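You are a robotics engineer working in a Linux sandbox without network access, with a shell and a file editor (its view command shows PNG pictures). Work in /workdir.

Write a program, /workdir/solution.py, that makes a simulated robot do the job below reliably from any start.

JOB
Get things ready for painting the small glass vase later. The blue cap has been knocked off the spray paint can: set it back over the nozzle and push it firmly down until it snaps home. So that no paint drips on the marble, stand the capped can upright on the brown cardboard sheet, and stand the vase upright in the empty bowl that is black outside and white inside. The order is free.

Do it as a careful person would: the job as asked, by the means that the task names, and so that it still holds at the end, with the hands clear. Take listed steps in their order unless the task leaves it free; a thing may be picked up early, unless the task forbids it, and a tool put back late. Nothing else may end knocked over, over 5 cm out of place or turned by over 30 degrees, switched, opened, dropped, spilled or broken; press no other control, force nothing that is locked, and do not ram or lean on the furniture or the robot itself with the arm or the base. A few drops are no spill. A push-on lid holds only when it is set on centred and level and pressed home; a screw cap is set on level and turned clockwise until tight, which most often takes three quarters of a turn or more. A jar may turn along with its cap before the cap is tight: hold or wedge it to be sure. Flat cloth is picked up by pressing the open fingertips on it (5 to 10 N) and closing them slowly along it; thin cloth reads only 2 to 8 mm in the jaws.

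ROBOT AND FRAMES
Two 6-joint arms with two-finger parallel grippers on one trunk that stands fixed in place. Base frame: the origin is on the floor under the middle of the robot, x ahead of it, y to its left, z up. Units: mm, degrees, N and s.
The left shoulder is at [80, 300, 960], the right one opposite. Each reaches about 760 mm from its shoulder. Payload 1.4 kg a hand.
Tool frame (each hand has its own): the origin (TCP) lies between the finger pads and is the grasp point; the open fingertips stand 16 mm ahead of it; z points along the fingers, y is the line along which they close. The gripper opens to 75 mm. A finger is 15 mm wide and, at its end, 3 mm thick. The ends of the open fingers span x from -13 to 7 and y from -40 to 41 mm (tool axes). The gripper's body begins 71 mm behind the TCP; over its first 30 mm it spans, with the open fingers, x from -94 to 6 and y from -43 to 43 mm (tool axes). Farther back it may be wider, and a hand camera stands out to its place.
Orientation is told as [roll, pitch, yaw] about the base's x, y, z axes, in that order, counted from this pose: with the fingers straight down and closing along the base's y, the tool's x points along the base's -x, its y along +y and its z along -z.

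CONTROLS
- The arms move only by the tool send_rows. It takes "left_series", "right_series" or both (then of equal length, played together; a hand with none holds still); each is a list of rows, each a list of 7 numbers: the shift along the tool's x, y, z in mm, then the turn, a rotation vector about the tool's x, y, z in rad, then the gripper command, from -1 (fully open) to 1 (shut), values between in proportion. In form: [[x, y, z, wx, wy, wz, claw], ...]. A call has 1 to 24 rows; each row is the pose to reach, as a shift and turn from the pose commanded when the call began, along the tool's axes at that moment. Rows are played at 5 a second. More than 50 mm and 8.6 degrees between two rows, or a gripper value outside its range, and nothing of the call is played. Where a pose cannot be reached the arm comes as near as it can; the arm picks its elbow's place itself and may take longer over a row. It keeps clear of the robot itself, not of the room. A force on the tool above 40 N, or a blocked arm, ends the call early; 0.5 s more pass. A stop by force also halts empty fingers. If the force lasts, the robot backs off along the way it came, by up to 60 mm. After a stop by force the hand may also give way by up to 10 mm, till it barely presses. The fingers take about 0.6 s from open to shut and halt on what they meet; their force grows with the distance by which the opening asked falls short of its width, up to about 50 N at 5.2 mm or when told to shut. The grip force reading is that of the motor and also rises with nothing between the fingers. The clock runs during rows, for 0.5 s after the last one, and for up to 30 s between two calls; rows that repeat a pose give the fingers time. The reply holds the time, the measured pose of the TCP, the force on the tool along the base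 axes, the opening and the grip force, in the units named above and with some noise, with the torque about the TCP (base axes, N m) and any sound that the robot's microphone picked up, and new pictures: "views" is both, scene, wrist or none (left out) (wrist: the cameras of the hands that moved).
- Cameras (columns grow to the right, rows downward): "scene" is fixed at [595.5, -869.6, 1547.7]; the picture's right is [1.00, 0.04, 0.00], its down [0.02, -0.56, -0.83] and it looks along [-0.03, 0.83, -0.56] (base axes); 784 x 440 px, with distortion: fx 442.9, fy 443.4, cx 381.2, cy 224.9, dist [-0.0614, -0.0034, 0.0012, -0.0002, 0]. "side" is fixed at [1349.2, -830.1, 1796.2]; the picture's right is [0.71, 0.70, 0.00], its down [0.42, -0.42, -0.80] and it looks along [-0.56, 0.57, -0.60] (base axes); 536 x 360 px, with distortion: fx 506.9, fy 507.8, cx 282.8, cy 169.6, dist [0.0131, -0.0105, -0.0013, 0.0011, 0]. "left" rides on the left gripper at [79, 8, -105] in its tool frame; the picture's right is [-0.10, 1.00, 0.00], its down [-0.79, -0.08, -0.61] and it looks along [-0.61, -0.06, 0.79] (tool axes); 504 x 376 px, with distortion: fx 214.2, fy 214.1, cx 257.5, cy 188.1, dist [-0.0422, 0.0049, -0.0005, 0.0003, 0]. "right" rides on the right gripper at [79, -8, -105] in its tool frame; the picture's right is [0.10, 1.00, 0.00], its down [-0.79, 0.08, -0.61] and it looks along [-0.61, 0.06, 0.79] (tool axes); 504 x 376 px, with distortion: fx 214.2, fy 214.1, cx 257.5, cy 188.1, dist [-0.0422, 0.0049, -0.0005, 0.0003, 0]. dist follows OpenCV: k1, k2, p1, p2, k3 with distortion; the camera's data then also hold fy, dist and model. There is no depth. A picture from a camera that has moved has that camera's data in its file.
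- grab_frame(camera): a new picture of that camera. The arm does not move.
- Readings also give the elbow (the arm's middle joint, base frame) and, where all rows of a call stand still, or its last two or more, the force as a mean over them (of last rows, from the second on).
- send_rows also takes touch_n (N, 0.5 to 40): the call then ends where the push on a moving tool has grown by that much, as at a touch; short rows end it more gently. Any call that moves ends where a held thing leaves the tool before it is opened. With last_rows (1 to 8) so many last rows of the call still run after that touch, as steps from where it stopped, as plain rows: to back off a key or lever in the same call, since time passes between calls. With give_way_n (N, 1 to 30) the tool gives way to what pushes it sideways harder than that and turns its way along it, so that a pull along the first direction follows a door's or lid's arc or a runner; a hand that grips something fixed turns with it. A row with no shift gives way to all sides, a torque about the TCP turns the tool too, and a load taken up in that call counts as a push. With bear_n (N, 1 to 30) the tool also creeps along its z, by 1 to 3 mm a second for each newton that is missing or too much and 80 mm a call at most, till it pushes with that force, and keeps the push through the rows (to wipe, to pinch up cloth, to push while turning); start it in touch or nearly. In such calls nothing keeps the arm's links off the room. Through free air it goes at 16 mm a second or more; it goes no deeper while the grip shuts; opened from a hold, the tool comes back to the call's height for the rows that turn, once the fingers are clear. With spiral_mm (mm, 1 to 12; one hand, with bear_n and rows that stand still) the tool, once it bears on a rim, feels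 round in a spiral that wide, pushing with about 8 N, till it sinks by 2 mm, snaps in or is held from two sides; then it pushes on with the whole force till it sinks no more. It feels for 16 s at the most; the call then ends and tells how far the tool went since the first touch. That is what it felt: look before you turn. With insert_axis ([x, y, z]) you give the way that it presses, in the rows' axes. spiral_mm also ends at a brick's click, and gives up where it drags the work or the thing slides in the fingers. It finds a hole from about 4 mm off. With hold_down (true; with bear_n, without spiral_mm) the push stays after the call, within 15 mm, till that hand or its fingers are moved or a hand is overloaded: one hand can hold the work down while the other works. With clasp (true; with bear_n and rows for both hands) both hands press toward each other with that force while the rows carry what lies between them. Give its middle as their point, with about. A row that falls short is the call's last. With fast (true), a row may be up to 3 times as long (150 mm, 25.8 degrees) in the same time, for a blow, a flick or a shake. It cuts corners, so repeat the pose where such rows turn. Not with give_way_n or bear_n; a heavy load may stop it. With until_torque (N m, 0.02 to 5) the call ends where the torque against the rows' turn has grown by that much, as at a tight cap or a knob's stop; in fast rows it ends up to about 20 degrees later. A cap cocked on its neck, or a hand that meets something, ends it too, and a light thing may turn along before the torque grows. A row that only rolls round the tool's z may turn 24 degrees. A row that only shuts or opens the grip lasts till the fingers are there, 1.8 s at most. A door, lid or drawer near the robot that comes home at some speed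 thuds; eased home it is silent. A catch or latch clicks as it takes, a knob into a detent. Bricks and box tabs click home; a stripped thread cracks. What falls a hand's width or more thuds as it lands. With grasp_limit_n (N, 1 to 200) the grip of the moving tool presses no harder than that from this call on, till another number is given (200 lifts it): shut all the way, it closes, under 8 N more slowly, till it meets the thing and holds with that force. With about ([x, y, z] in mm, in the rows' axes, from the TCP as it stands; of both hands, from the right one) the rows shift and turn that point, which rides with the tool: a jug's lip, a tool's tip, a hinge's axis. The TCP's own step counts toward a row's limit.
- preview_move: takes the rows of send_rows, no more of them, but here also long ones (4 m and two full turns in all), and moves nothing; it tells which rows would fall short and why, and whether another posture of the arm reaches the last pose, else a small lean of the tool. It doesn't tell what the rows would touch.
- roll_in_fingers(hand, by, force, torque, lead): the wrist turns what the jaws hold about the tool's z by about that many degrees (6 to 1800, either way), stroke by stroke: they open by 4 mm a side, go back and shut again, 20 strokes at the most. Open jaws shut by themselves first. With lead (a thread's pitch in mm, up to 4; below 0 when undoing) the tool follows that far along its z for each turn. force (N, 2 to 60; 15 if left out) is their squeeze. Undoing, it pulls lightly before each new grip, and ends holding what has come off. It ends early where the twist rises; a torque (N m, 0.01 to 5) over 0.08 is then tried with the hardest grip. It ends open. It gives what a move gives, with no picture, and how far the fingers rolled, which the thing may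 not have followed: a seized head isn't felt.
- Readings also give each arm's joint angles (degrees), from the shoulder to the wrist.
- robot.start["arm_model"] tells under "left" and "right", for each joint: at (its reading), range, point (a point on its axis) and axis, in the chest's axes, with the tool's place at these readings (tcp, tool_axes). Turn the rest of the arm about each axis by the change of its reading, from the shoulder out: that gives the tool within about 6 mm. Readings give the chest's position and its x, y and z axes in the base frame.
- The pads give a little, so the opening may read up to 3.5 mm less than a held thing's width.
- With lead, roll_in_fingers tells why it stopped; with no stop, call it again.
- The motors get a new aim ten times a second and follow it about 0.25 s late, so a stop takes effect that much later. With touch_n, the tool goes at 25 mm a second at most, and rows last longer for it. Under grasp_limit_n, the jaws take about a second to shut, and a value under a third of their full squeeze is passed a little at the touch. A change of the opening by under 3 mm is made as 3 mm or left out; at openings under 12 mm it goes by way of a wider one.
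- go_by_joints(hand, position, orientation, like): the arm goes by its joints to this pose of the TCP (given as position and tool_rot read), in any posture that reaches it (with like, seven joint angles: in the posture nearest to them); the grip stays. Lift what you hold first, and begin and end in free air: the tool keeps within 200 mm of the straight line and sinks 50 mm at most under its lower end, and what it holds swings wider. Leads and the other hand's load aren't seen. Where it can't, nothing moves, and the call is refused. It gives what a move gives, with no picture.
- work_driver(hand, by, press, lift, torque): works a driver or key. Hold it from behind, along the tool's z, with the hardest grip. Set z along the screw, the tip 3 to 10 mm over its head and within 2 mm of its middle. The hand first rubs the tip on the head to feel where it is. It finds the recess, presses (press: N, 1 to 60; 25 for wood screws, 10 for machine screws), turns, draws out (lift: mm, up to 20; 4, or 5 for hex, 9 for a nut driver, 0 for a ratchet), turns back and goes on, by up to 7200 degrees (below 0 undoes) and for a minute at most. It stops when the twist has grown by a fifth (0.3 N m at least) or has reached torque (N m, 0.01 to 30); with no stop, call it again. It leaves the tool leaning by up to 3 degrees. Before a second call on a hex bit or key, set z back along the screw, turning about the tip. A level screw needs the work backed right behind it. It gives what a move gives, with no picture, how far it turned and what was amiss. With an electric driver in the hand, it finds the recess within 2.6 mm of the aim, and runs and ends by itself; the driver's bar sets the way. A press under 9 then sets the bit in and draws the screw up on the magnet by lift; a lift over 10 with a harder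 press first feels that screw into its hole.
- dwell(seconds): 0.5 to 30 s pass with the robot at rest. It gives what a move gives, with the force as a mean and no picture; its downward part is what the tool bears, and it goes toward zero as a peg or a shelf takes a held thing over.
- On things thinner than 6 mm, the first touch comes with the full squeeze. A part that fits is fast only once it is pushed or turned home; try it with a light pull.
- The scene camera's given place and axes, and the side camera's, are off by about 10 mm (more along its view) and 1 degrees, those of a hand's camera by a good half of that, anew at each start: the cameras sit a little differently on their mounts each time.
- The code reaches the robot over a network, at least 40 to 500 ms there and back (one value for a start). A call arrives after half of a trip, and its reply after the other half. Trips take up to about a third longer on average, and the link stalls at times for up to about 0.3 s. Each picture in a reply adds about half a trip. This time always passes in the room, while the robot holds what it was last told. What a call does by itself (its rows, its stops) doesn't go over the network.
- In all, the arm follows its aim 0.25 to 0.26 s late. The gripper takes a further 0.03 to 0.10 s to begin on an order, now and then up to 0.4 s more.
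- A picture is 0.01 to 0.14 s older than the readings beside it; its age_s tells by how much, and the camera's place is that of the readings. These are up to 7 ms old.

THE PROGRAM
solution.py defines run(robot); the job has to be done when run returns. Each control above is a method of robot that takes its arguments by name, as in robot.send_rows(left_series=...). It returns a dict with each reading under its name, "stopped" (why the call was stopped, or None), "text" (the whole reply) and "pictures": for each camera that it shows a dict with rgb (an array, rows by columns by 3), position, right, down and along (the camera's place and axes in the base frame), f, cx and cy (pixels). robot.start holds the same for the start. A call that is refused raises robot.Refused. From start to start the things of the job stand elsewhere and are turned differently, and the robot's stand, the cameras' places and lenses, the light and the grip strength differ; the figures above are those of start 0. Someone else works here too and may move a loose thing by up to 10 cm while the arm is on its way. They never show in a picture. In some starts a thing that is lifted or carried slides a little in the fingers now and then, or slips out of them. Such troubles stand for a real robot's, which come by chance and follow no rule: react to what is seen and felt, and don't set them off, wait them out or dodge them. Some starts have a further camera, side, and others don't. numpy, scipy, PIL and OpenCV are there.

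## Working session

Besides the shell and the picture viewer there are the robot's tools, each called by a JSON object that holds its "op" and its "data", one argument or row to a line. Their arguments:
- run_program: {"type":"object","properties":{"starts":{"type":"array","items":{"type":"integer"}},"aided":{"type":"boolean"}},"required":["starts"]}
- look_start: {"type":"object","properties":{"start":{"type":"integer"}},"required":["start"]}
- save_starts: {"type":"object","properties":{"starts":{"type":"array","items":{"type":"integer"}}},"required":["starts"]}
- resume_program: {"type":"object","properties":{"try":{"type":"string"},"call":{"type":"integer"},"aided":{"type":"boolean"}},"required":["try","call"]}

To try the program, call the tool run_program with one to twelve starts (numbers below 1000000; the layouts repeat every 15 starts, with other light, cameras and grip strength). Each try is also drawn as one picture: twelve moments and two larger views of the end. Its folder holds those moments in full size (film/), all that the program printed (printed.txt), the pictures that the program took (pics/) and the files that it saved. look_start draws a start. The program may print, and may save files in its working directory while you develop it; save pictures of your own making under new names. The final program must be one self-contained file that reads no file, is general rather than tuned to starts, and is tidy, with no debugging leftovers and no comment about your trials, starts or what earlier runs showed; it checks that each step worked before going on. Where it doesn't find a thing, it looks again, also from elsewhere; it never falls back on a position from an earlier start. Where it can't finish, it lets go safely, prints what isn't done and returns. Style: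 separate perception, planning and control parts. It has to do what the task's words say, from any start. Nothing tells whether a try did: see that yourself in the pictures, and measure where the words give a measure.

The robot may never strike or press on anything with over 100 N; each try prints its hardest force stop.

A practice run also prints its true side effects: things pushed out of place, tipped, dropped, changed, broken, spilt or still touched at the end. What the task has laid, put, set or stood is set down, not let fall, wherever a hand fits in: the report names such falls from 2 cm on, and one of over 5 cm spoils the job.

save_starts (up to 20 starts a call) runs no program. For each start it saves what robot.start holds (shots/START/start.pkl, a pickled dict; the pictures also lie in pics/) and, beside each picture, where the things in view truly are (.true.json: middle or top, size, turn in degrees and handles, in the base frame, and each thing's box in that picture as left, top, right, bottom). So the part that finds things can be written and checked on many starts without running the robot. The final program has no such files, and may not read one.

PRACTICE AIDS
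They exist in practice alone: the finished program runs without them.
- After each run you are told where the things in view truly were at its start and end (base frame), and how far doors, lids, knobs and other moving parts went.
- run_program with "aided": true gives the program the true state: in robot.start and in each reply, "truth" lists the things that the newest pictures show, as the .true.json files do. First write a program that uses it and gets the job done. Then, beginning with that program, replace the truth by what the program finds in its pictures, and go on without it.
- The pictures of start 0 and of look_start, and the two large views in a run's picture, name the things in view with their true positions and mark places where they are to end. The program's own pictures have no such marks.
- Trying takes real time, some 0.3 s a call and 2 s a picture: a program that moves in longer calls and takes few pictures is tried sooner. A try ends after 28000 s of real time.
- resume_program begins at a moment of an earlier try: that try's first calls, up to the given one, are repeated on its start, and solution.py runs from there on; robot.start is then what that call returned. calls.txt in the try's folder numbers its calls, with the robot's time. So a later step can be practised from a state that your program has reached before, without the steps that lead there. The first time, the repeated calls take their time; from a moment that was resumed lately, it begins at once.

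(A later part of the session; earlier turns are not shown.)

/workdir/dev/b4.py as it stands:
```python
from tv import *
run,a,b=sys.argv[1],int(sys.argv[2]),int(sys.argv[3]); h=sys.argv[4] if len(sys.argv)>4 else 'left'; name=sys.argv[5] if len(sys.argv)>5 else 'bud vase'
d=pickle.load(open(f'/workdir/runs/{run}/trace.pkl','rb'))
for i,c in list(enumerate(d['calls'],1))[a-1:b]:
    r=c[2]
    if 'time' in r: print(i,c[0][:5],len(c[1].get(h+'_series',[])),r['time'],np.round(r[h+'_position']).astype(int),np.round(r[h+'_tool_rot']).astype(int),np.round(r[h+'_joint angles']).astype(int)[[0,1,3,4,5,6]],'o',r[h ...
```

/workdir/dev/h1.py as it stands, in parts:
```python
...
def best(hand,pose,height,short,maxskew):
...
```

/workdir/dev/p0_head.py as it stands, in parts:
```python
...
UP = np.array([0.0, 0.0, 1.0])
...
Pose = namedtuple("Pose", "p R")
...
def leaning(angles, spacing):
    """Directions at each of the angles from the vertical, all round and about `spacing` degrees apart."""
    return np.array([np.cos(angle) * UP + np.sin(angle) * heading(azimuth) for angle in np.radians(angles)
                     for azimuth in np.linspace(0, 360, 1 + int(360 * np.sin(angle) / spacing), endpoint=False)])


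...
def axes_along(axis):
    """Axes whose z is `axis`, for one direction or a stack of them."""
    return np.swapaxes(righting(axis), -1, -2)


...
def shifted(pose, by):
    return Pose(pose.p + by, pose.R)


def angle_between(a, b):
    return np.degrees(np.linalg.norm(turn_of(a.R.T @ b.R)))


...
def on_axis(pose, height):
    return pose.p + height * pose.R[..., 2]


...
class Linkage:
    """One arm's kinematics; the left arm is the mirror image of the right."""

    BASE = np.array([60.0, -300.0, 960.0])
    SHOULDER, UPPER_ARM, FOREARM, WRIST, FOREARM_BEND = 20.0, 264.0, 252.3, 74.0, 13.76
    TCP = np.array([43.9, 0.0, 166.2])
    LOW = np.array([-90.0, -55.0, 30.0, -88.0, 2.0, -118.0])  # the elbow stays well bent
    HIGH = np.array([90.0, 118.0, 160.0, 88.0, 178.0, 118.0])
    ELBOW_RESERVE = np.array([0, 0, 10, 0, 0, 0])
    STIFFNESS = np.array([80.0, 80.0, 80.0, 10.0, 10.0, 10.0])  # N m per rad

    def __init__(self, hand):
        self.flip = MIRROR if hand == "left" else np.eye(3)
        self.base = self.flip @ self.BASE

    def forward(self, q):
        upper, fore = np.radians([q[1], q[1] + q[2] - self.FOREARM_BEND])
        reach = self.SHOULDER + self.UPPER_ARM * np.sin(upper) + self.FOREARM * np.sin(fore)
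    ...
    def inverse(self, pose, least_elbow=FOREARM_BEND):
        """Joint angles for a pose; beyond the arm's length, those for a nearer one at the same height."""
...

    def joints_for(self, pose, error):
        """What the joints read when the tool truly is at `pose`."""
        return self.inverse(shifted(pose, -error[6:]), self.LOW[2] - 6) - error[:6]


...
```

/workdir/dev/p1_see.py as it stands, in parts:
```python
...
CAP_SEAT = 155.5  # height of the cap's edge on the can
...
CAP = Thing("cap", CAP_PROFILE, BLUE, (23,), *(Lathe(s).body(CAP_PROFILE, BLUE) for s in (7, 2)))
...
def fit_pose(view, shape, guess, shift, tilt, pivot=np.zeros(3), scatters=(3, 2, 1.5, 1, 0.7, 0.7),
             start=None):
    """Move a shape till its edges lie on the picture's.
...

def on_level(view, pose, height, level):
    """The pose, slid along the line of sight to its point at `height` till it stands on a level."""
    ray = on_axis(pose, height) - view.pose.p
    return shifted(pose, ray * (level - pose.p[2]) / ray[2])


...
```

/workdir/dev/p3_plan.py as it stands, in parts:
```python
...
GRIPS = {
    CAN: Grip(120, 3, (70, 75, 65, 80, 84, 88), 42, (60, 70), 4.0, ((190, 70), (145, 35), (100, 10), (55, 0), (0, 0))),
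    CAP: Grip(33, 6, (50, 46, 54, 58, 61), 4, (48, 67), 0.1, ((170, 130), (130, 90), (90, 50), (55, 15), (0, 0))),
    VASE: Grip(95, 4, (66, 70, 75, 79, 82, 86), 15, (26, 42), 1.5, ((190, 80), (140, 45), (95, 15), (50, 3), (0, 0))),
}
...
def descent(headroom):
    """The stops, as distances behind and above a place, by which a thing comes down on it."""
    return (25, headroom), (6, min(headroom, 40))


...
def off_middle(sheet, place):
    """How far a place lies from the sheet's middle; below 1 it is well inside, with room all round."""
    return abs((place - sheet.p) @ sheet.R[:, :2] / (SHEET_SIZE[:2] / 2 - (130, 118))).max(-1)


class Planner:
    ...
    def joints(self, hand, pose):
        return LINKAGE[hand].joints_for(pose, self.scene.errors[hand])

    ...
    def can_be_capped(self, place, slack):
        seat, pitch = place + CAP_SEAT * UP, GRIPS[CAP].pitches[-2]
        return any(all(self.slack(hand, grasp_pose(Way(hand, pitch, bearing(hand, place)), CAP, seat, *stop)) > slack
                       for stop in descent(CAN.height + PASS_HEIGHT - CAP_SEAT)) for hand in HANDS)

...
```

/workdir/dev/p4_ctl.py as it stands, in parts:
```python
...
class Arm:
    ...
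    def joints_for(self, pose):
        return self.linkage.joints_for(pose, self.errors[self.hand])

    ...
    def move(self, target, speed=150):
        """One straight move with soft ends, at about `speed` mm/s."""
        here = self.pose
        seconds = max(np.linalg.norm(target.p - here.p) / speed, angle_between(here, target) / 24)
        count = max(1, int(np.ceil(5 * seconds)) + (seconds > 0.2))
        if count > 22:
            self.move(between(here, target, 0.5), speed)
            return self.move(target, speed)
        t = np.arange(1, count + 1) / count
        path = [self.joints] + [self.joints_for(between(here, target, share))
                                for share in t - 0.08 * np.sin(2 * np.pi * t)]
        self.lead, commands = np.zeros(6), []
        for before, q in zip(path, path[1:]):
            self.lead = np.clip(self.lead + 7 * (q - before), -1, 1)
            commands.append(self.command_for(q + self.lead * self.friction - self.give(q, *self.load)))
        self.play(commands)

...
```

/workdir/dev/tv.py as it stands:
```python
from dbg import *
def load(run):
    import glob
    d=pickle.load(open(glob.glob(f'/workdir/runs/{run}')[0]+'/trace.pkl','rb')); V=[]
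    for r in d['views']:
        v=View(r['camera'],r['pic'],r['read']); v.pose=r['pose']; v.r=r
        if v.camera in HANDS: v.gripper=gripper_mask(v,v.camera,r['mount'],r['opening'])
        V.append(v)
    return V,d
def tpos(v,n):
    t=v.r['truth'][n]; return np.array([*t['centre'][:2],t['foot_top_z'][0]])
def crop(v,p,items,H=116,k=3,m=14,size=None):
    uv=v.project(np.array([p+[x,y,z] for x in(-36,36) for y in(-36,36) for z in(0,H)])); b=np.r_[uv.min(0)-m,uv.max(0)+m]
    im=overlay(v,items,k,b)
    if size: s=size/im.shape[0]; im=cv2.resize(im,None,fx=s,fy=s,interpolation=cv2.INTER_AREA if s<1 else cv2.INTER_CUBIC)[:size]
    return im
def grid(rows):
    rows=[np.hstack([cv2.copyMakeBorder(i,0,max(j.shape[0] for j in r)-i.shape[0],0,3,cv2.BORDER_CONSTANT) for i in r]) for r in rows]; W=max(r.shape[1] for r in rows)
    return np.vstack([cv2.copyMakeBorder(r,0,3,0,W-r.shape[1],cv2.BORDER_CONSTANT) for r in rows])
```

```bash
cd /workdir/dev; cat > c8.py <<'E'
import glob,re,numpy as np
for f in sorted(glob.glob('/workdir/runs/0[34][0-9]_*/trace.txt')):
    s=open(f).read()
    for blk in s.split('carry_over')[1:]:
        if ' can ' not in blk.split('\n')[0]: continue
        blk=blk.split('set_down')[0]
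        caps=re.findall(r'in_hand cap sup ([\d.]+) \[(.*?)\] lean \[(.*?)\].* o ([\d.]+) T (\S+) /(\d+)',blk)
        can=re.findall(r'sight can .* T (\S+)',blk)
        if not can: continue
        c=np.array(can[0].split(','),float)
        print(f.split('/')[3][:12].ljust(12),' | '.join('%3.0f %3.0f %3.0f t%s o%.0f'%(*(np.array(t.split(','),float)-c-[0,0,155.5]),tl,float(o)) for _,_,_,o,t,tl in caps[1:]))
E
python3 c8.py
```

```text
034_start1   -21  -1  52 t1 o62 |   0  -2  44 t1 o62 |  -1  -1  24 t2 o65 |  -1  -1  10 t1 o65 |   0  -1   6 t1 o65
034_start22  -18   1  46 t1 o60 |   0   1  32 t1 o64 |   0   0  26 t0 o64 |   2   0  12 t1 o64 |   0   0   6 t0 o64
034_start33  -18   0  54 t1 o61 |   2  -1  42 t2 o61 |   0   0  26 t1 o64 |   0  -2  16 t0 o64 |   0  -2   6 t0 o64
034_start39  -22   3  52 t0 o60 |   0   0  40 t1 o60 |  -2   0  24 t1 o65 |   0  -1  10 t0 o65 |   0  -1   4 t0 o65
034_start4   -16   1  56 t1 o59 |   4  -1  42 t0 o59 |   4   0  24 t0 o63 |   3   0  12 t1 o63 |   0  -1   6 t1 o63
034_start40  -18   1  52 t0 o60 |   5  -1  44 t1 o60 |   2   0  24 t0 o64 |   2   0  16 t1 o64 |   0   0   2 t1 o64
034_start41  -17  -2  52 t1 o60 |   2   1  38 t1 o60 |   2   1  26 t1 o64 |   0   2  16 t1 o64 |   0   1   6 t1 o64
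034_start5   -17   0  54 t0 o60 |   4  -2  42 t0 o60 |   3  -2  26 t0 o64 |   2  -2  12 t1 o64 |   0  -2   6 t0 o64
037_start33  -23  -6  52 t0 o60 |  -4  -2  40 t1 o60 |   0  -1  24 t1 o65 |   1  -1  10 t1 o65 |   0   0   4 t0 o65
037_start40  -28   4  52 t3 o57 |  -2   1  38 t1 o57 |   4   0  22 t1 o62 |   3   0  10 t1 o62 |   0   1   6 t1 o62
037_start41  -21  -4  52 t0 o60 |  -3   0  40 t1 o60 |   2   0  26 t1 o64 |   0   0  14 t1 o64 |  -1   0   6 t1 o64
037_start42  -20   2  54 t0 o60 |   0   1  42 t0 o60 |   4   1  24 t0 o65 |   0   0  14 t0 o65 |   0   0   6 t0 o65
037_start43  -26   3  52 t0 o59 |  -2   0  42 t1 o59 |   3  -1  26 t1 o63 |   2  -1  12 t0 o63 |   0  -1   6 t0 o63
037_start44  -26  -1  52 t1 o60 |  -4  -1  40 t1 o60 |   1  -1  24 t1 o64 |   1  -1  12 t0 o64 |   0  -1   6 t0 o64
037_start45  -24   3  54 t0 o60 |  -7   0  38 t1 o60 |   2   0  26 t0 o64 |   0   0  12 t0 o64 |   1   0   4 t0 o64
037_start46  -22   2  54 t0 o59 |   0   0  44 t1 o59 |   1  -1  26 t1 o63 |   0  -1  12 t1 o63 |   1  -1   6 t1 o63
037_start47  -20   2  54 t1 o60 |   2  -1  44 t1 o60 |   7  -2  22 t1 o63 |   1  -1  16 t1 o63 |   1  -1   4 t1 o63
037_start48  -23  -4  54 t0 o59 |  -5   0  40 t1 o59 |   1   1  22 t0 o64 |   1   0  16 t0 o64 |   1   0   4 t1 o64
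037_start49  -21   1  50 t0 o58 |  -3   0  40 t0 o58 |   4  -1  24 t0 o64 |   2  -1  12 t0 o64 |   0  -1   4 t0 o64
037_start50  -23   0  50 t1 o60 |  -3   0  42 t0 o60 |   2  -1  24 t1 o65 |   0  -1  10 t1 o65 |  -1   0   4 t1 o65
038_start35  -21   3  54 t1 o59 |  -5   1  38 t1 o59 |   4   0  24 t1 o64 |  -1   0  10 t1 o64 |   0   0   2 t1 o64
038_start42  -22   2  60 t1 o59 |  -3   0  40 t0 o59 |   3  -1  28 t0 o64 |   0   0  12 t1 o64 |  -1   0   6 t1 o64
038_start45  -23   2  52 t0 o60 |  -3   1  40 t0 o60 |   3   0  24 t0 o64 |   0  -1  14 t0 o64 |   0  -1   6 t0 o64
040_start112 -22   1  46 t1 o60 |  -5   1  26 t2 o65 |   3   0  30 t0 o65 |   2   0  12 t2 o65 |   1   0   4 t1 o65
```

```bash
cd /workdir; cat > solution.py <<'E'
def run(robot):
    r=robot.start
    print(r['text'][:0],[r.get('right_'+k) for k in ('position','tool_rot','opening','grip_force','joint angles','contact_force')])
    print([(t['name'],t.get('centre'),t.get('foot_top_z'),t.get('tilt')) for t in r.get('truth',[]) if t['name'] in ('lid','spray paint can')])
E
```

```text
(no output)
```

{"op": "resume_program", "data": {
  "try": "039_start112",
  "call": 102,
  "aided": true
}}

```text
start 112: the program ran to its end; ended at 156 s after 0 calls; force stops 0; side effects: spray paint/cap is still touched; picture: runs/041_start112/film.png
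truly, at the start (base frame, mm): spray paint can middle [558.0, -64.0, 998.0], turned 59.0 degrees; spray card top [713.0, -317.0, 913.0], turned -178.0 degrees; bud vase middle [534.0, 220.0, 968.0], turned -135.0 degrees; cereal bowl middle [711.0, 260.0, 944.0], turned 36.0 degrees; scrap cardboard sheet middle [713.0, -317.0, 912.0], turned -178.0 degrees; spray button middle [558.0, -64.0, 1096.0], slid to -0.0 (shut 0.0, open 3.0); lid middle [620.0, 30.0, 933.0], turned -90.0 degrees; potting scoop middle [650.0, -650.0, 931.0], turned 0.0 degrees; top tool unit drawer middle [749.0, -517.0, 771.0], slid to 0.0 (shut 0.0, open 475.0)
truly, at the end (base frame, mm): spray paint can middle [600.0, -296.0, 1002.0], turned 35.0 degrees; spray card top [713.0, -317.0, 913.0], turned -178.0 degrees; bud vase middle [534.0, 220.0, 968.0], turned -135.0 degrees; cereal bowl middle [711.0, 260.0, 944.0], turned 36.0 degrees; lid middle [594.0, -296.0, 1129.0], turned -120.0 degrees; spray button middle [600.0, -296.0, 1100.0], slid to -0.0 (shut 0.0, open 3.0); scrap cardboard sheet middle [713.0, -317.0, 912.0], turned -178.0 degrees; potting scoop middle [650.0, -650.0, 931.0], turned 0.0 degrees
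truly, parts that move: spray button slides from 0 (shut) to 3 (open) mm: -0 at the start, -0 to -0 on the way, -0 at the end; top tool unit drawer slides from 0 (shut) to 475 (open) mm: 0 at the start, 0 to 0 on the way, 0 at the end; kitchen scale tare button slides from 0 (shut) to 2 (open) mm: -0 at the start, -0 to -0 on the way, -0 at the end
 [[611.2, -297.3, 1109.9], [2.9, -47.4, -3.5], 60.0, 5.4, [0.0, 45.5, 0.0, 18.9, 68.0, 89.6, 2.3], [4.7, 0.8, 1.5]]
[('spray paint can', [600.0, -296.0, 1002.0], [913.0, 1090.0], 0), ('lid', [594.0, -296.0, 1130.0], [1107.0, 1154.0], 1)]
```

{"op": "resume_program", "data": {
  "try": "039_start112",
  "call": 104,
  "aided": true
}}

```text
start 112: the program ran to its end; ended at 157 s after 0 calls; force stops 0; side effects: spray paint/cap is still touched; picture: runs/042_start112/film.png
truly, at the start (base frame, mm): spray paint can middle [558.0, -64.0, 998.0], turned 59.0 degrees; spray card top [713.0, -317.0, 913.0], turned -178.0 degrees; bud vase middle [534.0, 220.0, 968.0], turned -135.0 degrees; cereal bowl middle [711.0, 260.0, 944.0], turned 36.0 degrees; scrap cardboard sheet middle [713.0, -317.0, 912.0], turned -178.0 degrees; spray button middle [558.0, -64.0, 1096.0], slid to -0.0 (shut 0.0, open 3.0); lid middle [620.0, 30.0, 933.0], turned -90.0 degrees; potting scoop middle [650.0, -650.0, 931.0], turned 0.0 degrees; top tool unit drawer middle [749.0, -517.0, 771.0], slid to 0.0 (shut 0.0, open 475.0)
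truly, at the end (base frame, mm): spray paint can middle [600.0, -296.0, 1002.0], turned 35.0 degrees; spray card top [713.0, -317.0, 913.0], turned -178.0 degrees; bud vase middle [534.0, 220.0, 968.0], turned -135.0 degrees; cereal bowl middle [711.0, 260.0, 944.0], turned 36.0 degrees; lid middle [590.0, -296.0, 1092.0], turned -119.0 degrees; scrap cardboard sheet middle [713.0, -317.0, 912.0], turned -178.0 degrees; potting scoop middle [650.0, -650.0, 931.0], turned 0.0 degrees; kitchen scale tare button middle [824.0, -635.0, 929.0], slid to -0.0 (shut 0.0, open 2.0)
truly, parts that move: spray button slides from 0 (shut) to 3 (open) mm: -0 at the start, -0 to -0 on the way, -0 at the end; top tool unit drawer slides from 0 (shut) to 475 (open) mm: 0 at the start, 0 to 0 on the way, 0 at the end; kitchen scale tare button slides from 0 (shut) to 2 (open) mm: -0 at the start, -0 to -0 on the way, -0 at the end
 [[619.5, -296.4, 1134.9], [3.9, -55.2, -4.3], 65.0, 7.0, [0.0, 35.0, 0.0, 37.4, 52.3, 89.6, 2.5], [-13.2, -0.2, -6.0]]
[('spray paint can', [600.0, -296.0, 1002.0], [913.0, 1091.0], 0), ('lid', [590.0, -296.0, 1093.0], [1061.0, 1125.0], 12)]
```

{"op": "resume_program", "data": {
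  "try": "039_start112",
  "call": 108,
  "aided": true
}}

```text
start 112: the program ran to its end; ended at 162 s after 0 calls; force stops 0; side effects: spray paint/cap is still touched; picture: runs/043_start112/film.png
truly, at the start (base frame, mm): spray paint can middle [558.0, -64.0, 998.0], turned 59.0 degrees; spray card top [713.0, -317.0, 913.0], turned -178.0 degrees; bud vase middle [534.0, 220.0, 968.0], turned -135.0 degrees; cereal bowl middle [711.0, 260.0, 944.0], turned 36.0 degrees; scrap cardboard sheet middle [713.0, -317.0, 912.0], turned -178.0 degrees; spray button middle [558.0, -64.0, 1096.0], slid to -0.0 (shut 0.0, open 3.0); lid middle [620.0, 30.0, 933.0], turned -90.0 degrees; potting scoop middle [650.0, -650.0, 931.0], turned 0.0 degrees; top tool unit drawer middle [749.0, -517.0, 771.0], slid to 0.0 (shut 0.0, open 475.0)
truly, at the end (base frame, mm): spray paint can middle [600.0, -296.0, 1002.0], turned 35.0 degrees; spray card top [713.0, -317.0, 913.0], turned -178.0 degrees; bud vase middle [534.0, 220.0, 968.0], turned -135.0 degrees; cereal bowl middle [711.0, 260.0, 944.0], turned 36.0 degrees; lid middle [600.0, -296.0, 1113.0], turned -120.0 degrees; scrap cardboard sheet middle [713.0, -317.0, 912.0], turned -178.0 degrees; potting scoop middle [650.0, -650.0, 931.0], turned 0.0 degrees; kitchen scale tare button middle [824.0, -635.0, 929.0], slid to -0.0 (shut 0.0, open 2.0)
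truly, parts that move: spray button slides from 0 (shut) to 3 (open) mm: -0 at the start, -0 to -0 on the way, -0 at the end; top tool unit drawer slides from 0 (shut) to 475 (open) mm: 0 at the start, 0 to 0 on the way, 0 at the end; kitchen scale tare button slides from 0 (shut) to 2 (open) mm: -0 at the start, -0 to -0 on the way, -0 at the end
 [[614.5, -297.3, 1107.0], [3.1, -49.3, -3.7], 65.0, 6.8, [0.0, 38.6, 0.0, 33.9, 58.0, 89.7, 2.4], [-1.5, 0.7, -1.2]]
[('spray paint can', [600.0, -296.0, 1002.0], [913.0, 1090.0], 0), ('lid', [600.0, -296.0, 1113.0], [1082.0, 1143.0], 9)]
```

```bash
cd /workdir/runs; ls 041_start112/film 042_start112/film 042_start112/pics; python3 - <<'E'
import cv2,numpy as np
ims=[cv2.imread(f'/workdir/runs/{r}_start112/film.png') for r in ('041','042','043')]
print(ims[0].shape)
cv2.imwrite('/workdir/dev/o.png',np.vstack([i[-400:] for i in ims]))
E
```

```text
041_start112/film:
00_0s.png
01_14s.png
02_26s.png
03_32s.png
04_69s.png
05_81s.png
06_96s.png
07_108s.png
08_122s.png
09_129s.png
10_143s.png
11_156s.png

042_start112/film:
00_155s.png
01_155s.png
02_155s.png
03_155s.png
04_155s.png
05_155s.png
06_157s.png
07_157s.png
08_157s.png
09_157s.png
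10_157s.png
11_157s.png
(1000, 1280, 3)ls: cannot access '042_start112/pics': No such file or directory
```

View /workdir/dev/o.png

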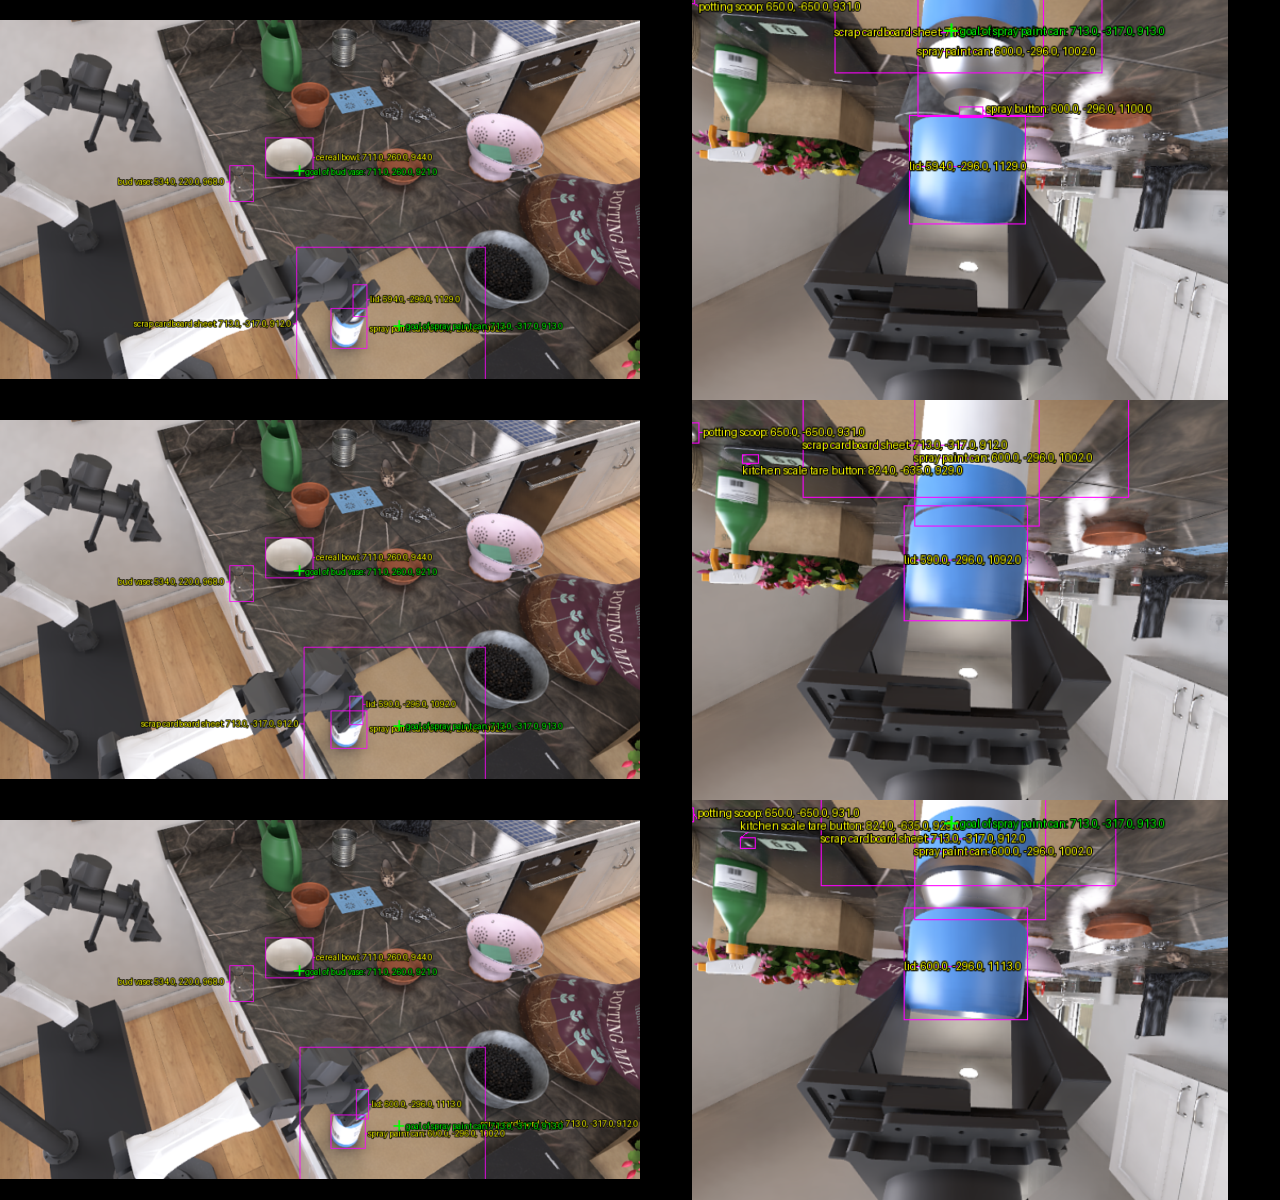

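```bash
cd /workdir/dev; python3 b4.py 040_start112 96 116 right lid | cut -c1-150; cat > c9.py <<'E'
import pickle,glob,numpy as np
for f in sorted(glob.glob('/workdir/runs/03[78]_*/trace.pkl')+glob.glob('/workdir/runs/040*/trace.pkl')):
    C=pickle.load(open(f,'rb'))['calls']; out=[]
    for h in ('right','left'):
        prev=None; best=[]; low=999
        for i,(n,k,r) in enumerate(C):
            if 'time' not in r: continue
            q=np.array(r[h+'_joint angles'])
            if prev is not None and h+'_series' in k and 20<r[h+'_opening']<70: best.append((abs(q-prev).max()/len(k[h+'_series'])*5,i+1,prev[3],q[3]))
            prev=q; low=min(low,q[3])
        out+=[h[0],'min elbow %.0f'%low,*['%.0f/s@%d(%.0f>%.0f)'%b for b in sorted(best)[::-1][:3]]]
    print(f.split('/')[3],*out)
E
python3 c9.py
```

```text
96 send_ 17 149.7 [ 583 -222 1130] [  1 -49  -4] [ 11  34  35  62 100  10] o 60.0 6.0  [([569, -217, 1147], 1)]
97 dwell 0 150.8 [ 583 -222 1134] [  2 -50  -5] [ 11  34  34  62 100  10] o 60.0 5.6  [([569, -217, 1146], 0)]
99 send_ 10 153.7 [ 580 -314 1127] [  3 -48  -6] [-2 30 42 59 90  3] o 60.0 5.9  [([567, -313, 1139], 1)]
100 dwell 0 154.8 [ 580 -314 1127] [  3 -49  -6] [-2 30 42 59 90  3] o 60.0 5.7  [([567, -313, 1139], 1)]
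102 send_ 3 156.2 [ 597 -314 1117] [  3 -48  -6] [-2 35 36 60 90  3] o 62.3 18.5  [([583, -313, 1129], 1)]
103 dwell 0 157.2 [ 600 -315 1115] [  3 -49  -6] [-2 36 36 59 90  3] o 65.4 7.7  [([585, -313, 1123], 1)]
105 send_ 1 158.3 [ 607 -315 1110] [  3 -49  -6] [-2 36 37 57 90  3] o 65.4 8.1  [([592, -314, 1121], 0)]
106 dwell 0 159.4 [ 607 -315 1110] [  3 -49  -6] [-2 36 37 57 90  3] o 65.4 8.3  [([592, -314, 1121], 0)]
108 send_ 3 161.3 [ 605 -315 1086] [  3 -48  -6] [-2 32 50 50 90  3] o 65.4 3.8  [([592, -314, 1098], 3)]
109 send_ 3 162.5 [ 603 -315 1092] [  3 -49  -6] [-2 32 49 51 90  3] o 65.4 3.8  [([590, -314, 1104], 3)]
110 send_ 1 163.2 [ 604 -315 1094] [  3 -49  -6] [-2 32 48 50 90  3] o 65.4 4.4  [([591, -314, 1106], 2)]
111 dwell 0 164.3 [ 604 -315 1094] [  3 -49  -6] [-2 32 48 50 90  3] o 65.4 3.6  [([591, -314, 1107], 2)]
113 send_ 3 165.7 [ 604 -315 1084] [  4 -51  -6] [-2 28 57 44 90  3] o 65.4 3.8  [([591, -314, 1097], 1)]
114 send_ 1 166.6 [ 603 -314 1083] [  3 -51  -6] [-2 28 58 43 90  3] o 65.4 4.0  [([590, -314, 1097], 1)]
115 dwell 0 167.7 [ 602 -315 1083] [  3 -51  -6] [-2 28 58 43 90  3] o 65.4 3.8  [([590, -314, 1097], 1)]
037_start33 r min elbow 34 19/s@53(70>93) 18/s@75(53>56) 16/s@56(93>39) l min elbow 43 18/s@211(105>58) 15/s@213(58>43) 6/s@219(44>49)
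037_start40 r min elbow 45 16/s@106(54>57) 15/s@90(103>54) 12/s@57(93>96) l min elbow 48 13/s@163(111>87) 12/s@168(76>50) 10/s@165(87>76)
037_start41 r min elbow 70 14/s@92(119>70) 13/s@107(83>86) 10/s@88(77>104) l min elbow 76 11/s@163(138>120) 10/s@165(120>108) 10/s@168(108>104)
037_start42 r min elbow 52 16/s@285(106>52) 16/s@300(67>70) 14/s@303(70>73) l min elbow 75 11/s@369(111>99) 11/s@372(99>78) 10/s@366(126>111)
037_start43 r min elbow 36 22/s@111(47>52) 19/s@164(90>56) 15/s@96(102>51) l min elbow 50 16/s@232(109>77) 12/s@234(77>65) 6/s@243(50>52)
037_start44 r min elbow 40 20/s@105(50>54) 16/s@89(102>49) 15/s@56(104>107) l min elbow 70 16/s@160(126>112) 15/s@165(100>70) 11/s@162(112>100)
037_start45 r min elbow 40 18/s@105(53>57) 16/s@53(40>81) 14/s@90(102>53) l min elbow 70 21/s@379(71>74) 21/s@338(74>74) 21/s@334(72>74)
037_start46 r min elbow 33 23/s@109(47>52) 15/s@92(101>50) 12/s@105(39>47) l min elbow 20 20/s@233(103>82) 20/s@279(94>55) 15/s@225(93>101)
037_start47 r min elbow 29 17/s@104(37>47) 16/s@92(102>47) 13/s@111(51>53) l min elbow 56 11/s@208(90>78) 10/s@212(78>56) 8/s@206(102>90)
037_start48 r min elbow 37 28/s@80(51>56) 22/s@54(69>100) 14/s@57(100>52) l min elbow 43 18/s@225(84>47) 11/s@222(93>84) 7/s@220(106>93)
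037_start49 r min elbow 51 16/s@89(105>51) 13/s@104(65>68) 10/s@107(68>70) l min elbow 76 10/s@204(113>102) 9/s@202(92>113) 9/s@208(102>105)
037_start50 r min elbow 41 16/s@89(96>41) 16/s@107(57>60) 13/s@104(55>57) l min elbow 64 10/s@162(96>84) 9/s@166(84>64) 8/s@160(113>96)
038_start35 r min elbow 36 21/s@111(48>52) 18/s@114(52>55) 15/s@93(102>52) l min elbow 65 10/s@172(96>84) 9/s@175(84>65) 8/s@170(112>96)
038_start42 r min elbow 54 15/s@95(104>54) 12/s@111(64>67) 9/s@108(59>64) l min elbow 76 11/s@176(99>77) 10/s@171(111>100) 10/s@168(127>111)
038_start45 r min elbow 38 16/s@54(38>81) 15/s@91(102>52) 15/s@58(100>102) l min elbow 50 12/s@168(87>78) 12/s@171(78>53) 9/s@166(115>87)
040_start112 r min elbow 34 22/s@170(94>43) 21/s@108(37>50) 19/s@96(98>35) l min elbow 53 13/s@213(112>89) 11/s@219(77>53) 10/s@215(89>78)
```

```bash
cd /workdir; cat > solution.py <<'E'
def run(robot):
    r=robot.start
    for i in range(5):
        print(r['time'],[r.get('right_'+k) for k in ('position','tool_rot','opening','joint angles','contact_force')],[(t.get('centre'),t.get('tilt')) for t in r.get('truth',[]) if t['name'] in ('lid',)])
        r=robot.dwell(seconds=0.5)
E
```

```text
(no output)
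```

{"op": "resume_program", "data": {
  "try": "039_start112",
  "call": 104,
  "aided": true
}}

```text
start 112: the program ran to its end; ended at 163 s after 5 calls; force stops 0; side effects: spray paint/cap is still touched; picture: runs/044_start112/film.png
truly, at the start (base frame, mm): spray paint can middle [558.0, -64.0, 998.0], turned 59.0 degrees; spray card top [713.0, -317.0, 913.0], turned -178.0 degrees; bud vase middle [534.0, 220.0, 968.0], turned -135.0 degrees; cereal bowl middle [711.0, 260.0, 944.0], turned 36.0 degrees; scrap cardboard sheet middle [713.0, -317.0, 912.0], turned -178.0 degrees; spray button middle [558.0, -64.0, 1096.0], slid to -0.0 (shut 0.0, open 3.0); lid middle [620.0, 30.0, 933.0], turned -90.0 degrees; potting scoop middle [650.0, -650.0, 931.0], turned 0.0 degrees; top tool unit drawer middle [749.0, -517.0, 771.0], slid to 0.0 (shut 0.0, open 475.0)
truly, at the end (base frame, mm): spray paint can middle [600.0, -296.0, 1002.0], turned 35.0 degrees; spray card top [713.0, -317.0, 913.0], turned -178.0 degrees; bud vase middle [534.0, 220.0, 968.0], turned -135.0 degrees; cereal bowl middle [711.0, 260.0, 944.0], turned 36.0 degrees; lid middle [599.0, -296.0, 1120.0], turned -119.0 degrees; scrap cardboard sheet middle [713.0, -317.0, 912.0], turned -178.0 degrees; potting scoop middle [650.0, -650.0, 931.0], turned 0.0 degrees
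truly, parts that move: spray button slides from 0 (shut) to 3 (open) mm: -0 at the start, -0 to -0 on the way, -0 at the end; top tool unit drawer slides from 0 (shut) to 475 (open) mm: 0 at the start, 0 to 0 on the way, 0 at the end; kitchen scale tare button slides from 0 (shut) to 2 (open) mm: -0 at the start, -0 to -0 on the way, -0 at the end
157.2 [[619.5, -296.4, 1134.9], [3.9, -55.2, -4.3], 65.0, [0.0, 35.0, 0.0, 37.4, 52.3, 89.6, 2.5], [-13.2, -0.2, -6.0]] [([590.0, -296.0, 1093.0], 12)]
158.3 [[614.5, -296.7, 1117.2], [3.5, -51.6, -3.9], 65.0, [0.0, 36.2, 0.0, 37.1, 55.0, 89.6, 2.4], [-13.0, 0.6, -8.7]] [([593.0, -296.0, 1092.0], 8)]
159.4 [[613.6, -296.8, 1113.9], [3.4, -50.8, -3.8], 65.0, [0.0, 36.6, 0.0, 36.8, 55.8, 89.6, 2.4], [-12.0, 0.5, -7.5]] [([599.0, -296.0, 1120.0], 11)]
160.4 [[613.7, -296.9, 1114.0], [3.4, -50.8, -3.8], 65.0, [0.0, 36.6, 0.0, 36.7, 55.8, 89.6, 2.4], [-10.9, 0.3, -7.8]] [([599.0, -296.0, 1120.0], 11)]
161.5 [[613.7, -296.9, 1114.0], [3.4, -50.8, -3.8], 65.0, [0.0, 36.6, 0.0, 36.7, 55.8, 89.6, 2.4], [-10.6, 0.9, -7.4]] [([599.0, -296.0, 1120.0], 11)]
```

{"op": "resume_program", "data": {
  "try": "039_start112",
  "call": 101,
  "aided": true
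}}

```text
start 112: the program ran to its end; ended at 160 s after 5 calls; force stops 0; side effects: spray paint/cap is still touched; picture: runs/045_start112/film.png
truly, at the start (base frame, mm): spray paint can middle [558.0, -64.0, 998.0], turned 59.0 degrees; spray card top [713.0, -317.0, 913.0], turned -178.0 degrees; bud vase middle [534.0, 220.0, 968.0], turned -135.0 degrees; cereal bowl middle [711.0, 260.0, 944.0], turned 36.0 degrees; scrap cardboard sheet middle [713.0, -317.0, 912.0], turned -178.0 degrees; spray button middle [558.0, -64.0, 1096.0], slid to -0.0 (shut 0.0, open 3.0); lid middle [620.0, 30.0, 933.0], turned -90.0 degrees; potting scoop middle [650.0, -650.0, 931.0], turned 0.0 degrees; top tool unit drawer middle [749.0, -517.0, 771.0], slid to 0.0 (shut 0.0, open 475.0)
truly, at the end (base frame, mm): spray paint can middle [600.0, -296.0, 1002.0], turned 35.0 degrees; spray card top [713.0, -317.0, 913.0], turned -178.0 degrees; bud vase middle [534.0, 220.0, 968.0], turned -135.0 degrees; cereal bowl middle [711.0, 260.0, 944.0], turned 36.0 degrees; lid middle [590.0, -296.0, 1111.0], turned -120.0 degrees; spray button middle [600.0, -296.0, 1100.0], slid to -0.0 (shut 0.0, open 3.0); scrap cardboard sheet middle [713.0, -317.0, 912.0], turned -178.0 degrees; potting scoop middle [650.0, -650.0, 931.0], turned 0.0 degrees
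truly, parts that move: spray button slides from 0 (shut) to 3 (open) mm: -0 at the start, -0 to -0 on the way, -0 at the end; top tool unit drawer slides from 0 (shut) to 475 (open) mm: 0 at the start, 0 to 0 on the way, 0 at the end; kitchen scale tare button slides from 0 (shut) to 2 (open) mm: -0 at the start, -0 to -0 on the way, -0 at the end
154.7 [[609.0, -297.3, 1109.9], [2.9, -47.1, -3.5], 60.0, [0.0, 45.0, 0.0, 19.8, 68.1, 89.6, 2.3], [5.4, 0.1, 3.2]] [([596.0, -296.0, 1153.0], 3)]
155.7 [[611.1, -297.4, 1109.8], [2.9, -47.4, -3.5], 60.0, [0.0, 45.5, 0.0, 18.9, 68.0, 89.6, 2.3], [5.7, 0.9, 1.7]] [([594.0, -296.0, 1130.0], 1)]
156.8 [[612.0, -297.2, 1111.5], [3.3, -48.0, -3.6], 64.6, [-0.1, 44.0, 0.0, 21.9, 66.0, 89.3, 2.3], [2.3, 0.9, 0.4]] [([590.0, -296.0, 1109.0], 2)]
157.8 [[611.3, -297.1, 1111.2], [3.4, -48.1, -3.8], 65.0, [-0.1, 42.6, 0.0, 24.7, 64.5, 89.3, 2.5], [-5.1, 0.9, -4.8]] [([590.0, -295.0, 1110.0], 2)]
158.9 [[611.3, -297.1, 1111.3], [3.4, -48.1, -3.8], 65.0, [-0.1, 42.6, 0.0, 24.7, 64.5, 89.3, 2.5], [-4.7, -0.3, -4.3]] [([590.0, -296.0, 1111.0], 2)]
```

```bash
cd /workdir/dev; cat > c10.py <<'E'
import pickle,glob,numpy as np
rows=[]
for f in sorted(glob.glob('/workdir/runs/03[1478]_*/trace.pkl')+glob.glob('/workdir/runs/040*/trace.pkl')):
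    C=pickle.load(open(f,'rb'))['calls']
    for h in ('right','left'):
        seg=[]
        for i,(n,k,r) in enumerate(C):
            if 'time' not in r: continue
            t=[t for t in r.get('truth',[]) if t['name'] in('lid','bud vase','spray paint can') and np.linalg.norm(np.array(t['centre'])-r[h+'_position'])<60]
            t=sorted(t,key=lambda t:t['name']!='spray paint can') if r[h+'_grip_force']>20 else sorted(t,key=lambda t:t['name']!='lid')
            if t and 30<r[h+'_opening']<68 and r[h+'_grip_force']>2: seg.append((r[h+'_joint angles'][3],*(np.array(t[0]['centre'])-r[h+'_position']),n=='dwell',t[0]['name'][0]=='l',int(f.split('/')[3][:3]),int(f.split('start')[1].split('/')[0]),i+1))
            elif seg:
                s=np.array(seg); seg=[]
                if len(s)>5: s[:,1:4]-=np.median(s[:,1:4],axis=0); rows+=list(s)
R=np.array(rows)
for a,b in ((15,25),(25,30),(30,35),(35,40),(40,45),(45,50),(50,55),(55,60),(60,80),(80,140)):
    for d in (0,1):
        s=R[(R[:,0]>=a)&(R[:,0]<b)&(R[:,4]==d)&(R[:,5]==1)]
        if len(s): print(a,b,'dwell' if d else 'rows ',len(s),'dz median %.1f  p90 %.1f max %.1f'%(np.median(s[:,3]),np.percentile(abs(s[:,3]),90),abs(s[:,3]).max()))
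s=R[(abs(R[:,3])>5)&(R[:,0]<60)]; np.set_printoptions(precision=0,suppress=True); print(s[:40])
E
python3 c10.py
```

```text
25 30 rows  1 dz median -0.7  p90 0.7 max 0.7
25 30 dwell 1 dz median -1.1  p90 1.1 max 1.1
30 35 rows  7 dz median 0.6  p90 2.5 max 4.6
30 35 dwell 6 dz median 0.1  p90 1.0 max 1.1
35 40 rows  17 dz median 0.1  p90 2.1 max 3.0
35 40 dwell 16 dz median -0.1  p90 3.0 max 4.7
40 45 rows  40 dz median 0.2  p90 1.1 max 1.8
40 45 dwell 36 dz median 0.3  p90 0.9 max 1.4
45 50 rows  53 dz median 0.0  p90 1.0 max 1.3
45 50 dwell 28 dz median 0.1  p90 0.9 max 2.3
50 55 rows  92 dz median 0.0  p90 1.1 max 2.4
50 55 dwell 47 dz median 0.0  p90 1.1 max 2.4
55 60 rows  89 dz median -0.1  p90 1.0 max 2.0
55 60 dwell 33 dz median -0.2  p90 0.8 max 1.3
60 80 rows  124 dz median 0.0  p90 1.6 max 3.6
60 80 dwell 48 dz median -0.2  p90 2.9 max 3.7
80 140 rows  79 dz median -0.1  p90 1.9 max 2.7
80 140 dwell 44 dz median -0.0  p90 2.0 max 2.5
[]
```

```bash
cd /workdir/dev; cat > ed.py <<'E'
def sub(f,a,b):
    s=open(f).read(); assert s.count(a)==1,(f,a,s.count(a)); open(f,'w').write(s.replace(a,b))
E
python3 - <<'E'
from ed import sub
sub('p0_head.py','''    def joints_for(self, pose, error):
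        """What the joints read when the tool truly is at `pose`."""
        return self.inverse(shifted(pose, -error[6:]), self.LOW[2] - 6) - error[:6]
''','''    def joints_for(self, pose, error, least_elbow):
        """What the joints read when the tool truly is at `pose`."""
        return self.inverse(shifted(pose, -error[6:]), least_elbow) - error[:6]
''')
sub('p0_head.py','''    ELBOW_RESERVE = np.array([0, 0, 10, 0, 0, 0])
''','''    ELBOW_RESERVE = np.array([0, 0, 4, 0, 0, 0])
''')
sub('p3_plan.py','''joints_for(pose, self.scene.errors[hand])''','''joints_for(pose, self.scene.errors[hand], Linkage.FOREARM_BEND)''')
sub('p4_ctl.py','''joints_for(pose, self.errors[self.hand])''','''joints_for(pose, self.errors[self.hand], Linkage.LOW[2] + 1)''')
sub('p4_ctl.py','''        """One straight move with soft ends, at about `speed` mm/s."""
        here = self.pose
        seconds = max(np.linalg.norm(target.p - here.p) / speed, angle_between(here, target) / 24)
''','''        """One straight move with soft ends, at about `speed` mm/s unless that would hurry a joint."""
        here = self.pose
        seconds = max(np.linalg.norm(target.p - here.p) / speed, angle_between(here, target) / 24,
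                      abs(self.joints_for(target) - self.joints).max() / (2 + speed / 6))
''')
sub('p3_plan.py','return (25, headroom), (6, min(headroom, 40))','return (25, headroom), (13, min(headroom, 37))')
sub('p3_plan.py','- (130, 118)','- (120, 110)')
sub('p3_plan.py','''        seat, pitch = place + CAP_SEAT * UP, GRIPS[CAP].pitches[-2]
''','''        """Whether a hand can lower the cap onto a can at a place, even if it has tilted a little in the fingers."""
        seat, pitch = place + CAP_SEAT * UP, GRIPS[CAP].pitches[-2] - 3
''')

# crooked cap
sub('p1_see.py','''def on_level(''','''def fit_cap(view, shape, expected, pivot, drops):
    """The best fit of a cap that may be tilted, or lower than expected by one of the `drops`."""
    point = on_axis(expected, pivot)
    starts = [shifted(expected, -drop * UP) for drop in drops]
    starts += [Pose(point - pivot * axes[:, 2], axes) for axes in axes_along(leaning((14, 28), 25)) @ expected.R]
    best = None
    for start in starts:
        fit = fit_pose(view, shape, start, 8, 6, pivot * UP, CLOSING_IN)
        if fit and fit.support > (best.support + 0.03 if best else 0):
            best = fit
    return best


def on_level(''')
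E
grep -n "5, 4, 3, 2" p*.py; cat pl.py | head -50
```

```text
p2_scene.py:131:        fits = [fit_pose(view, shape, expected, 8, 5, height * UP, (5, 4, 3, 2, 1.5, 1, 0.7, 0.7),
p2_scene.py:142:        fits = [fit_pose(view, CAP.fine, seat, 8, 10, 23 * UP, (5, 4, 3, 2, 1.5, 1, 0.7, 0.7),
import sys,pickle; sys.path.insert(0,'/workdir/dev')
from main import *
np.set_printoptions(precision=0,suppress=True,linewidth=200)
LAY={0:((724,-92),(620,-20),(530,47),(770,229),(655,-349,-175)),1:((493,-118),(570,-20),(488,81),(696,52),(645,-345,0)),2:((604,-118),(570,-20),(523,183),(685,194),(602,-376,0)),3:((624,-171),(620,-70),(564,101),(723,60),(702,-400,0)),4:((531,-155),(470,-20),(561,76),(548,254),(545,-345,0)),5:((505,-114),(570,-20),(520,191),(671,164),(645,-345,0)),6:((549,-117),(520,-20),(633,61),(561,250),(595,-345,0)),7:((558,-64),(620,30),(534,220),(711,260),(713,-317,2)),8:((550,-112),(620,-20),(596,207),(751,143),(648,-348,0)),9:((617,-141),(570,-20),(496,183),(710,104),(575,-385,87)),10:((669,-108),(570,-20),(558,185),(709,83),(645,-345,0)),11:((563,25),(420,130),(389,234),(546,240),(483,-223,0)),12:((596,-76),(470,-20),(437,223),(617,157),(545,-345,0)),13:((706,-121),(620,-20),(545,136),(722,181),(720,-361,0)),14:((605,-62),(520,30),(431,201),(653,143),(581,-315,0))}
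class S(Scene):
    def __init__(s,k):
        s.errors={h:np.zeros(9) for h in HANDS}; s.level=910; s.stands=[np.array([*p[:2],910.]) for p in LAY[k]]
        a=LAY[k]; s.poses={t:standing(*p,910) for t,p in zip((CAN,CAP,VASE,BOWL),a)}; s.poses[SHEET]=Pose(np.array([*a[4][:2],910.]),euler('z',a[4][2]))
def W(w): return w and f'{w.hand[0]}{w.pitch:.0f}/{w.azimuth:.0f}'
if __name__=='__main__':
  for k in LAY:
    s=S(k); P=Planner(s); sh=s.poses[SHEET]; spot=P.capping_spot(sh); can=s.poses[CAN].p
    inplace=P.can_be_capped(can,10) and P.grasp(CAP,s.poses[CAP].p,can+CAP_SEAT*UP)
    o=f'{k} spot {(spot-sh.p)[:2]} off {off_middle(sh,spot):.2f} inplace {W(inplace)} can {W(P.grasp(CAN,can,spot))}'
    s.poses[CAN]=standing(*spot); o+=f' cap {W(P.grasp(CAP,s.poses[CAP].p,spot+CAP_SEAT*UP))}'; s.join_cap()
    o+=f' press {W(P.press(spot+CAPPED.height*UP))} mid {W(P.grasp(CAPPED,spot,sh.p))}'
    fl=s.poses[BOWL].p+8*UP; w=P.grasp(VASE,s.poses[VASE].p,fl); o+=f' vase {W(w)}'
    if w: o+=f' set {P.setting(w.hand,w.pitch,VASE,fl)[0]:.0f} look {P.slack("left",overlook("left",fl)):.0f} {P.slack("right",overlook("right",sh.p)):.0f}'
    print(o)
```

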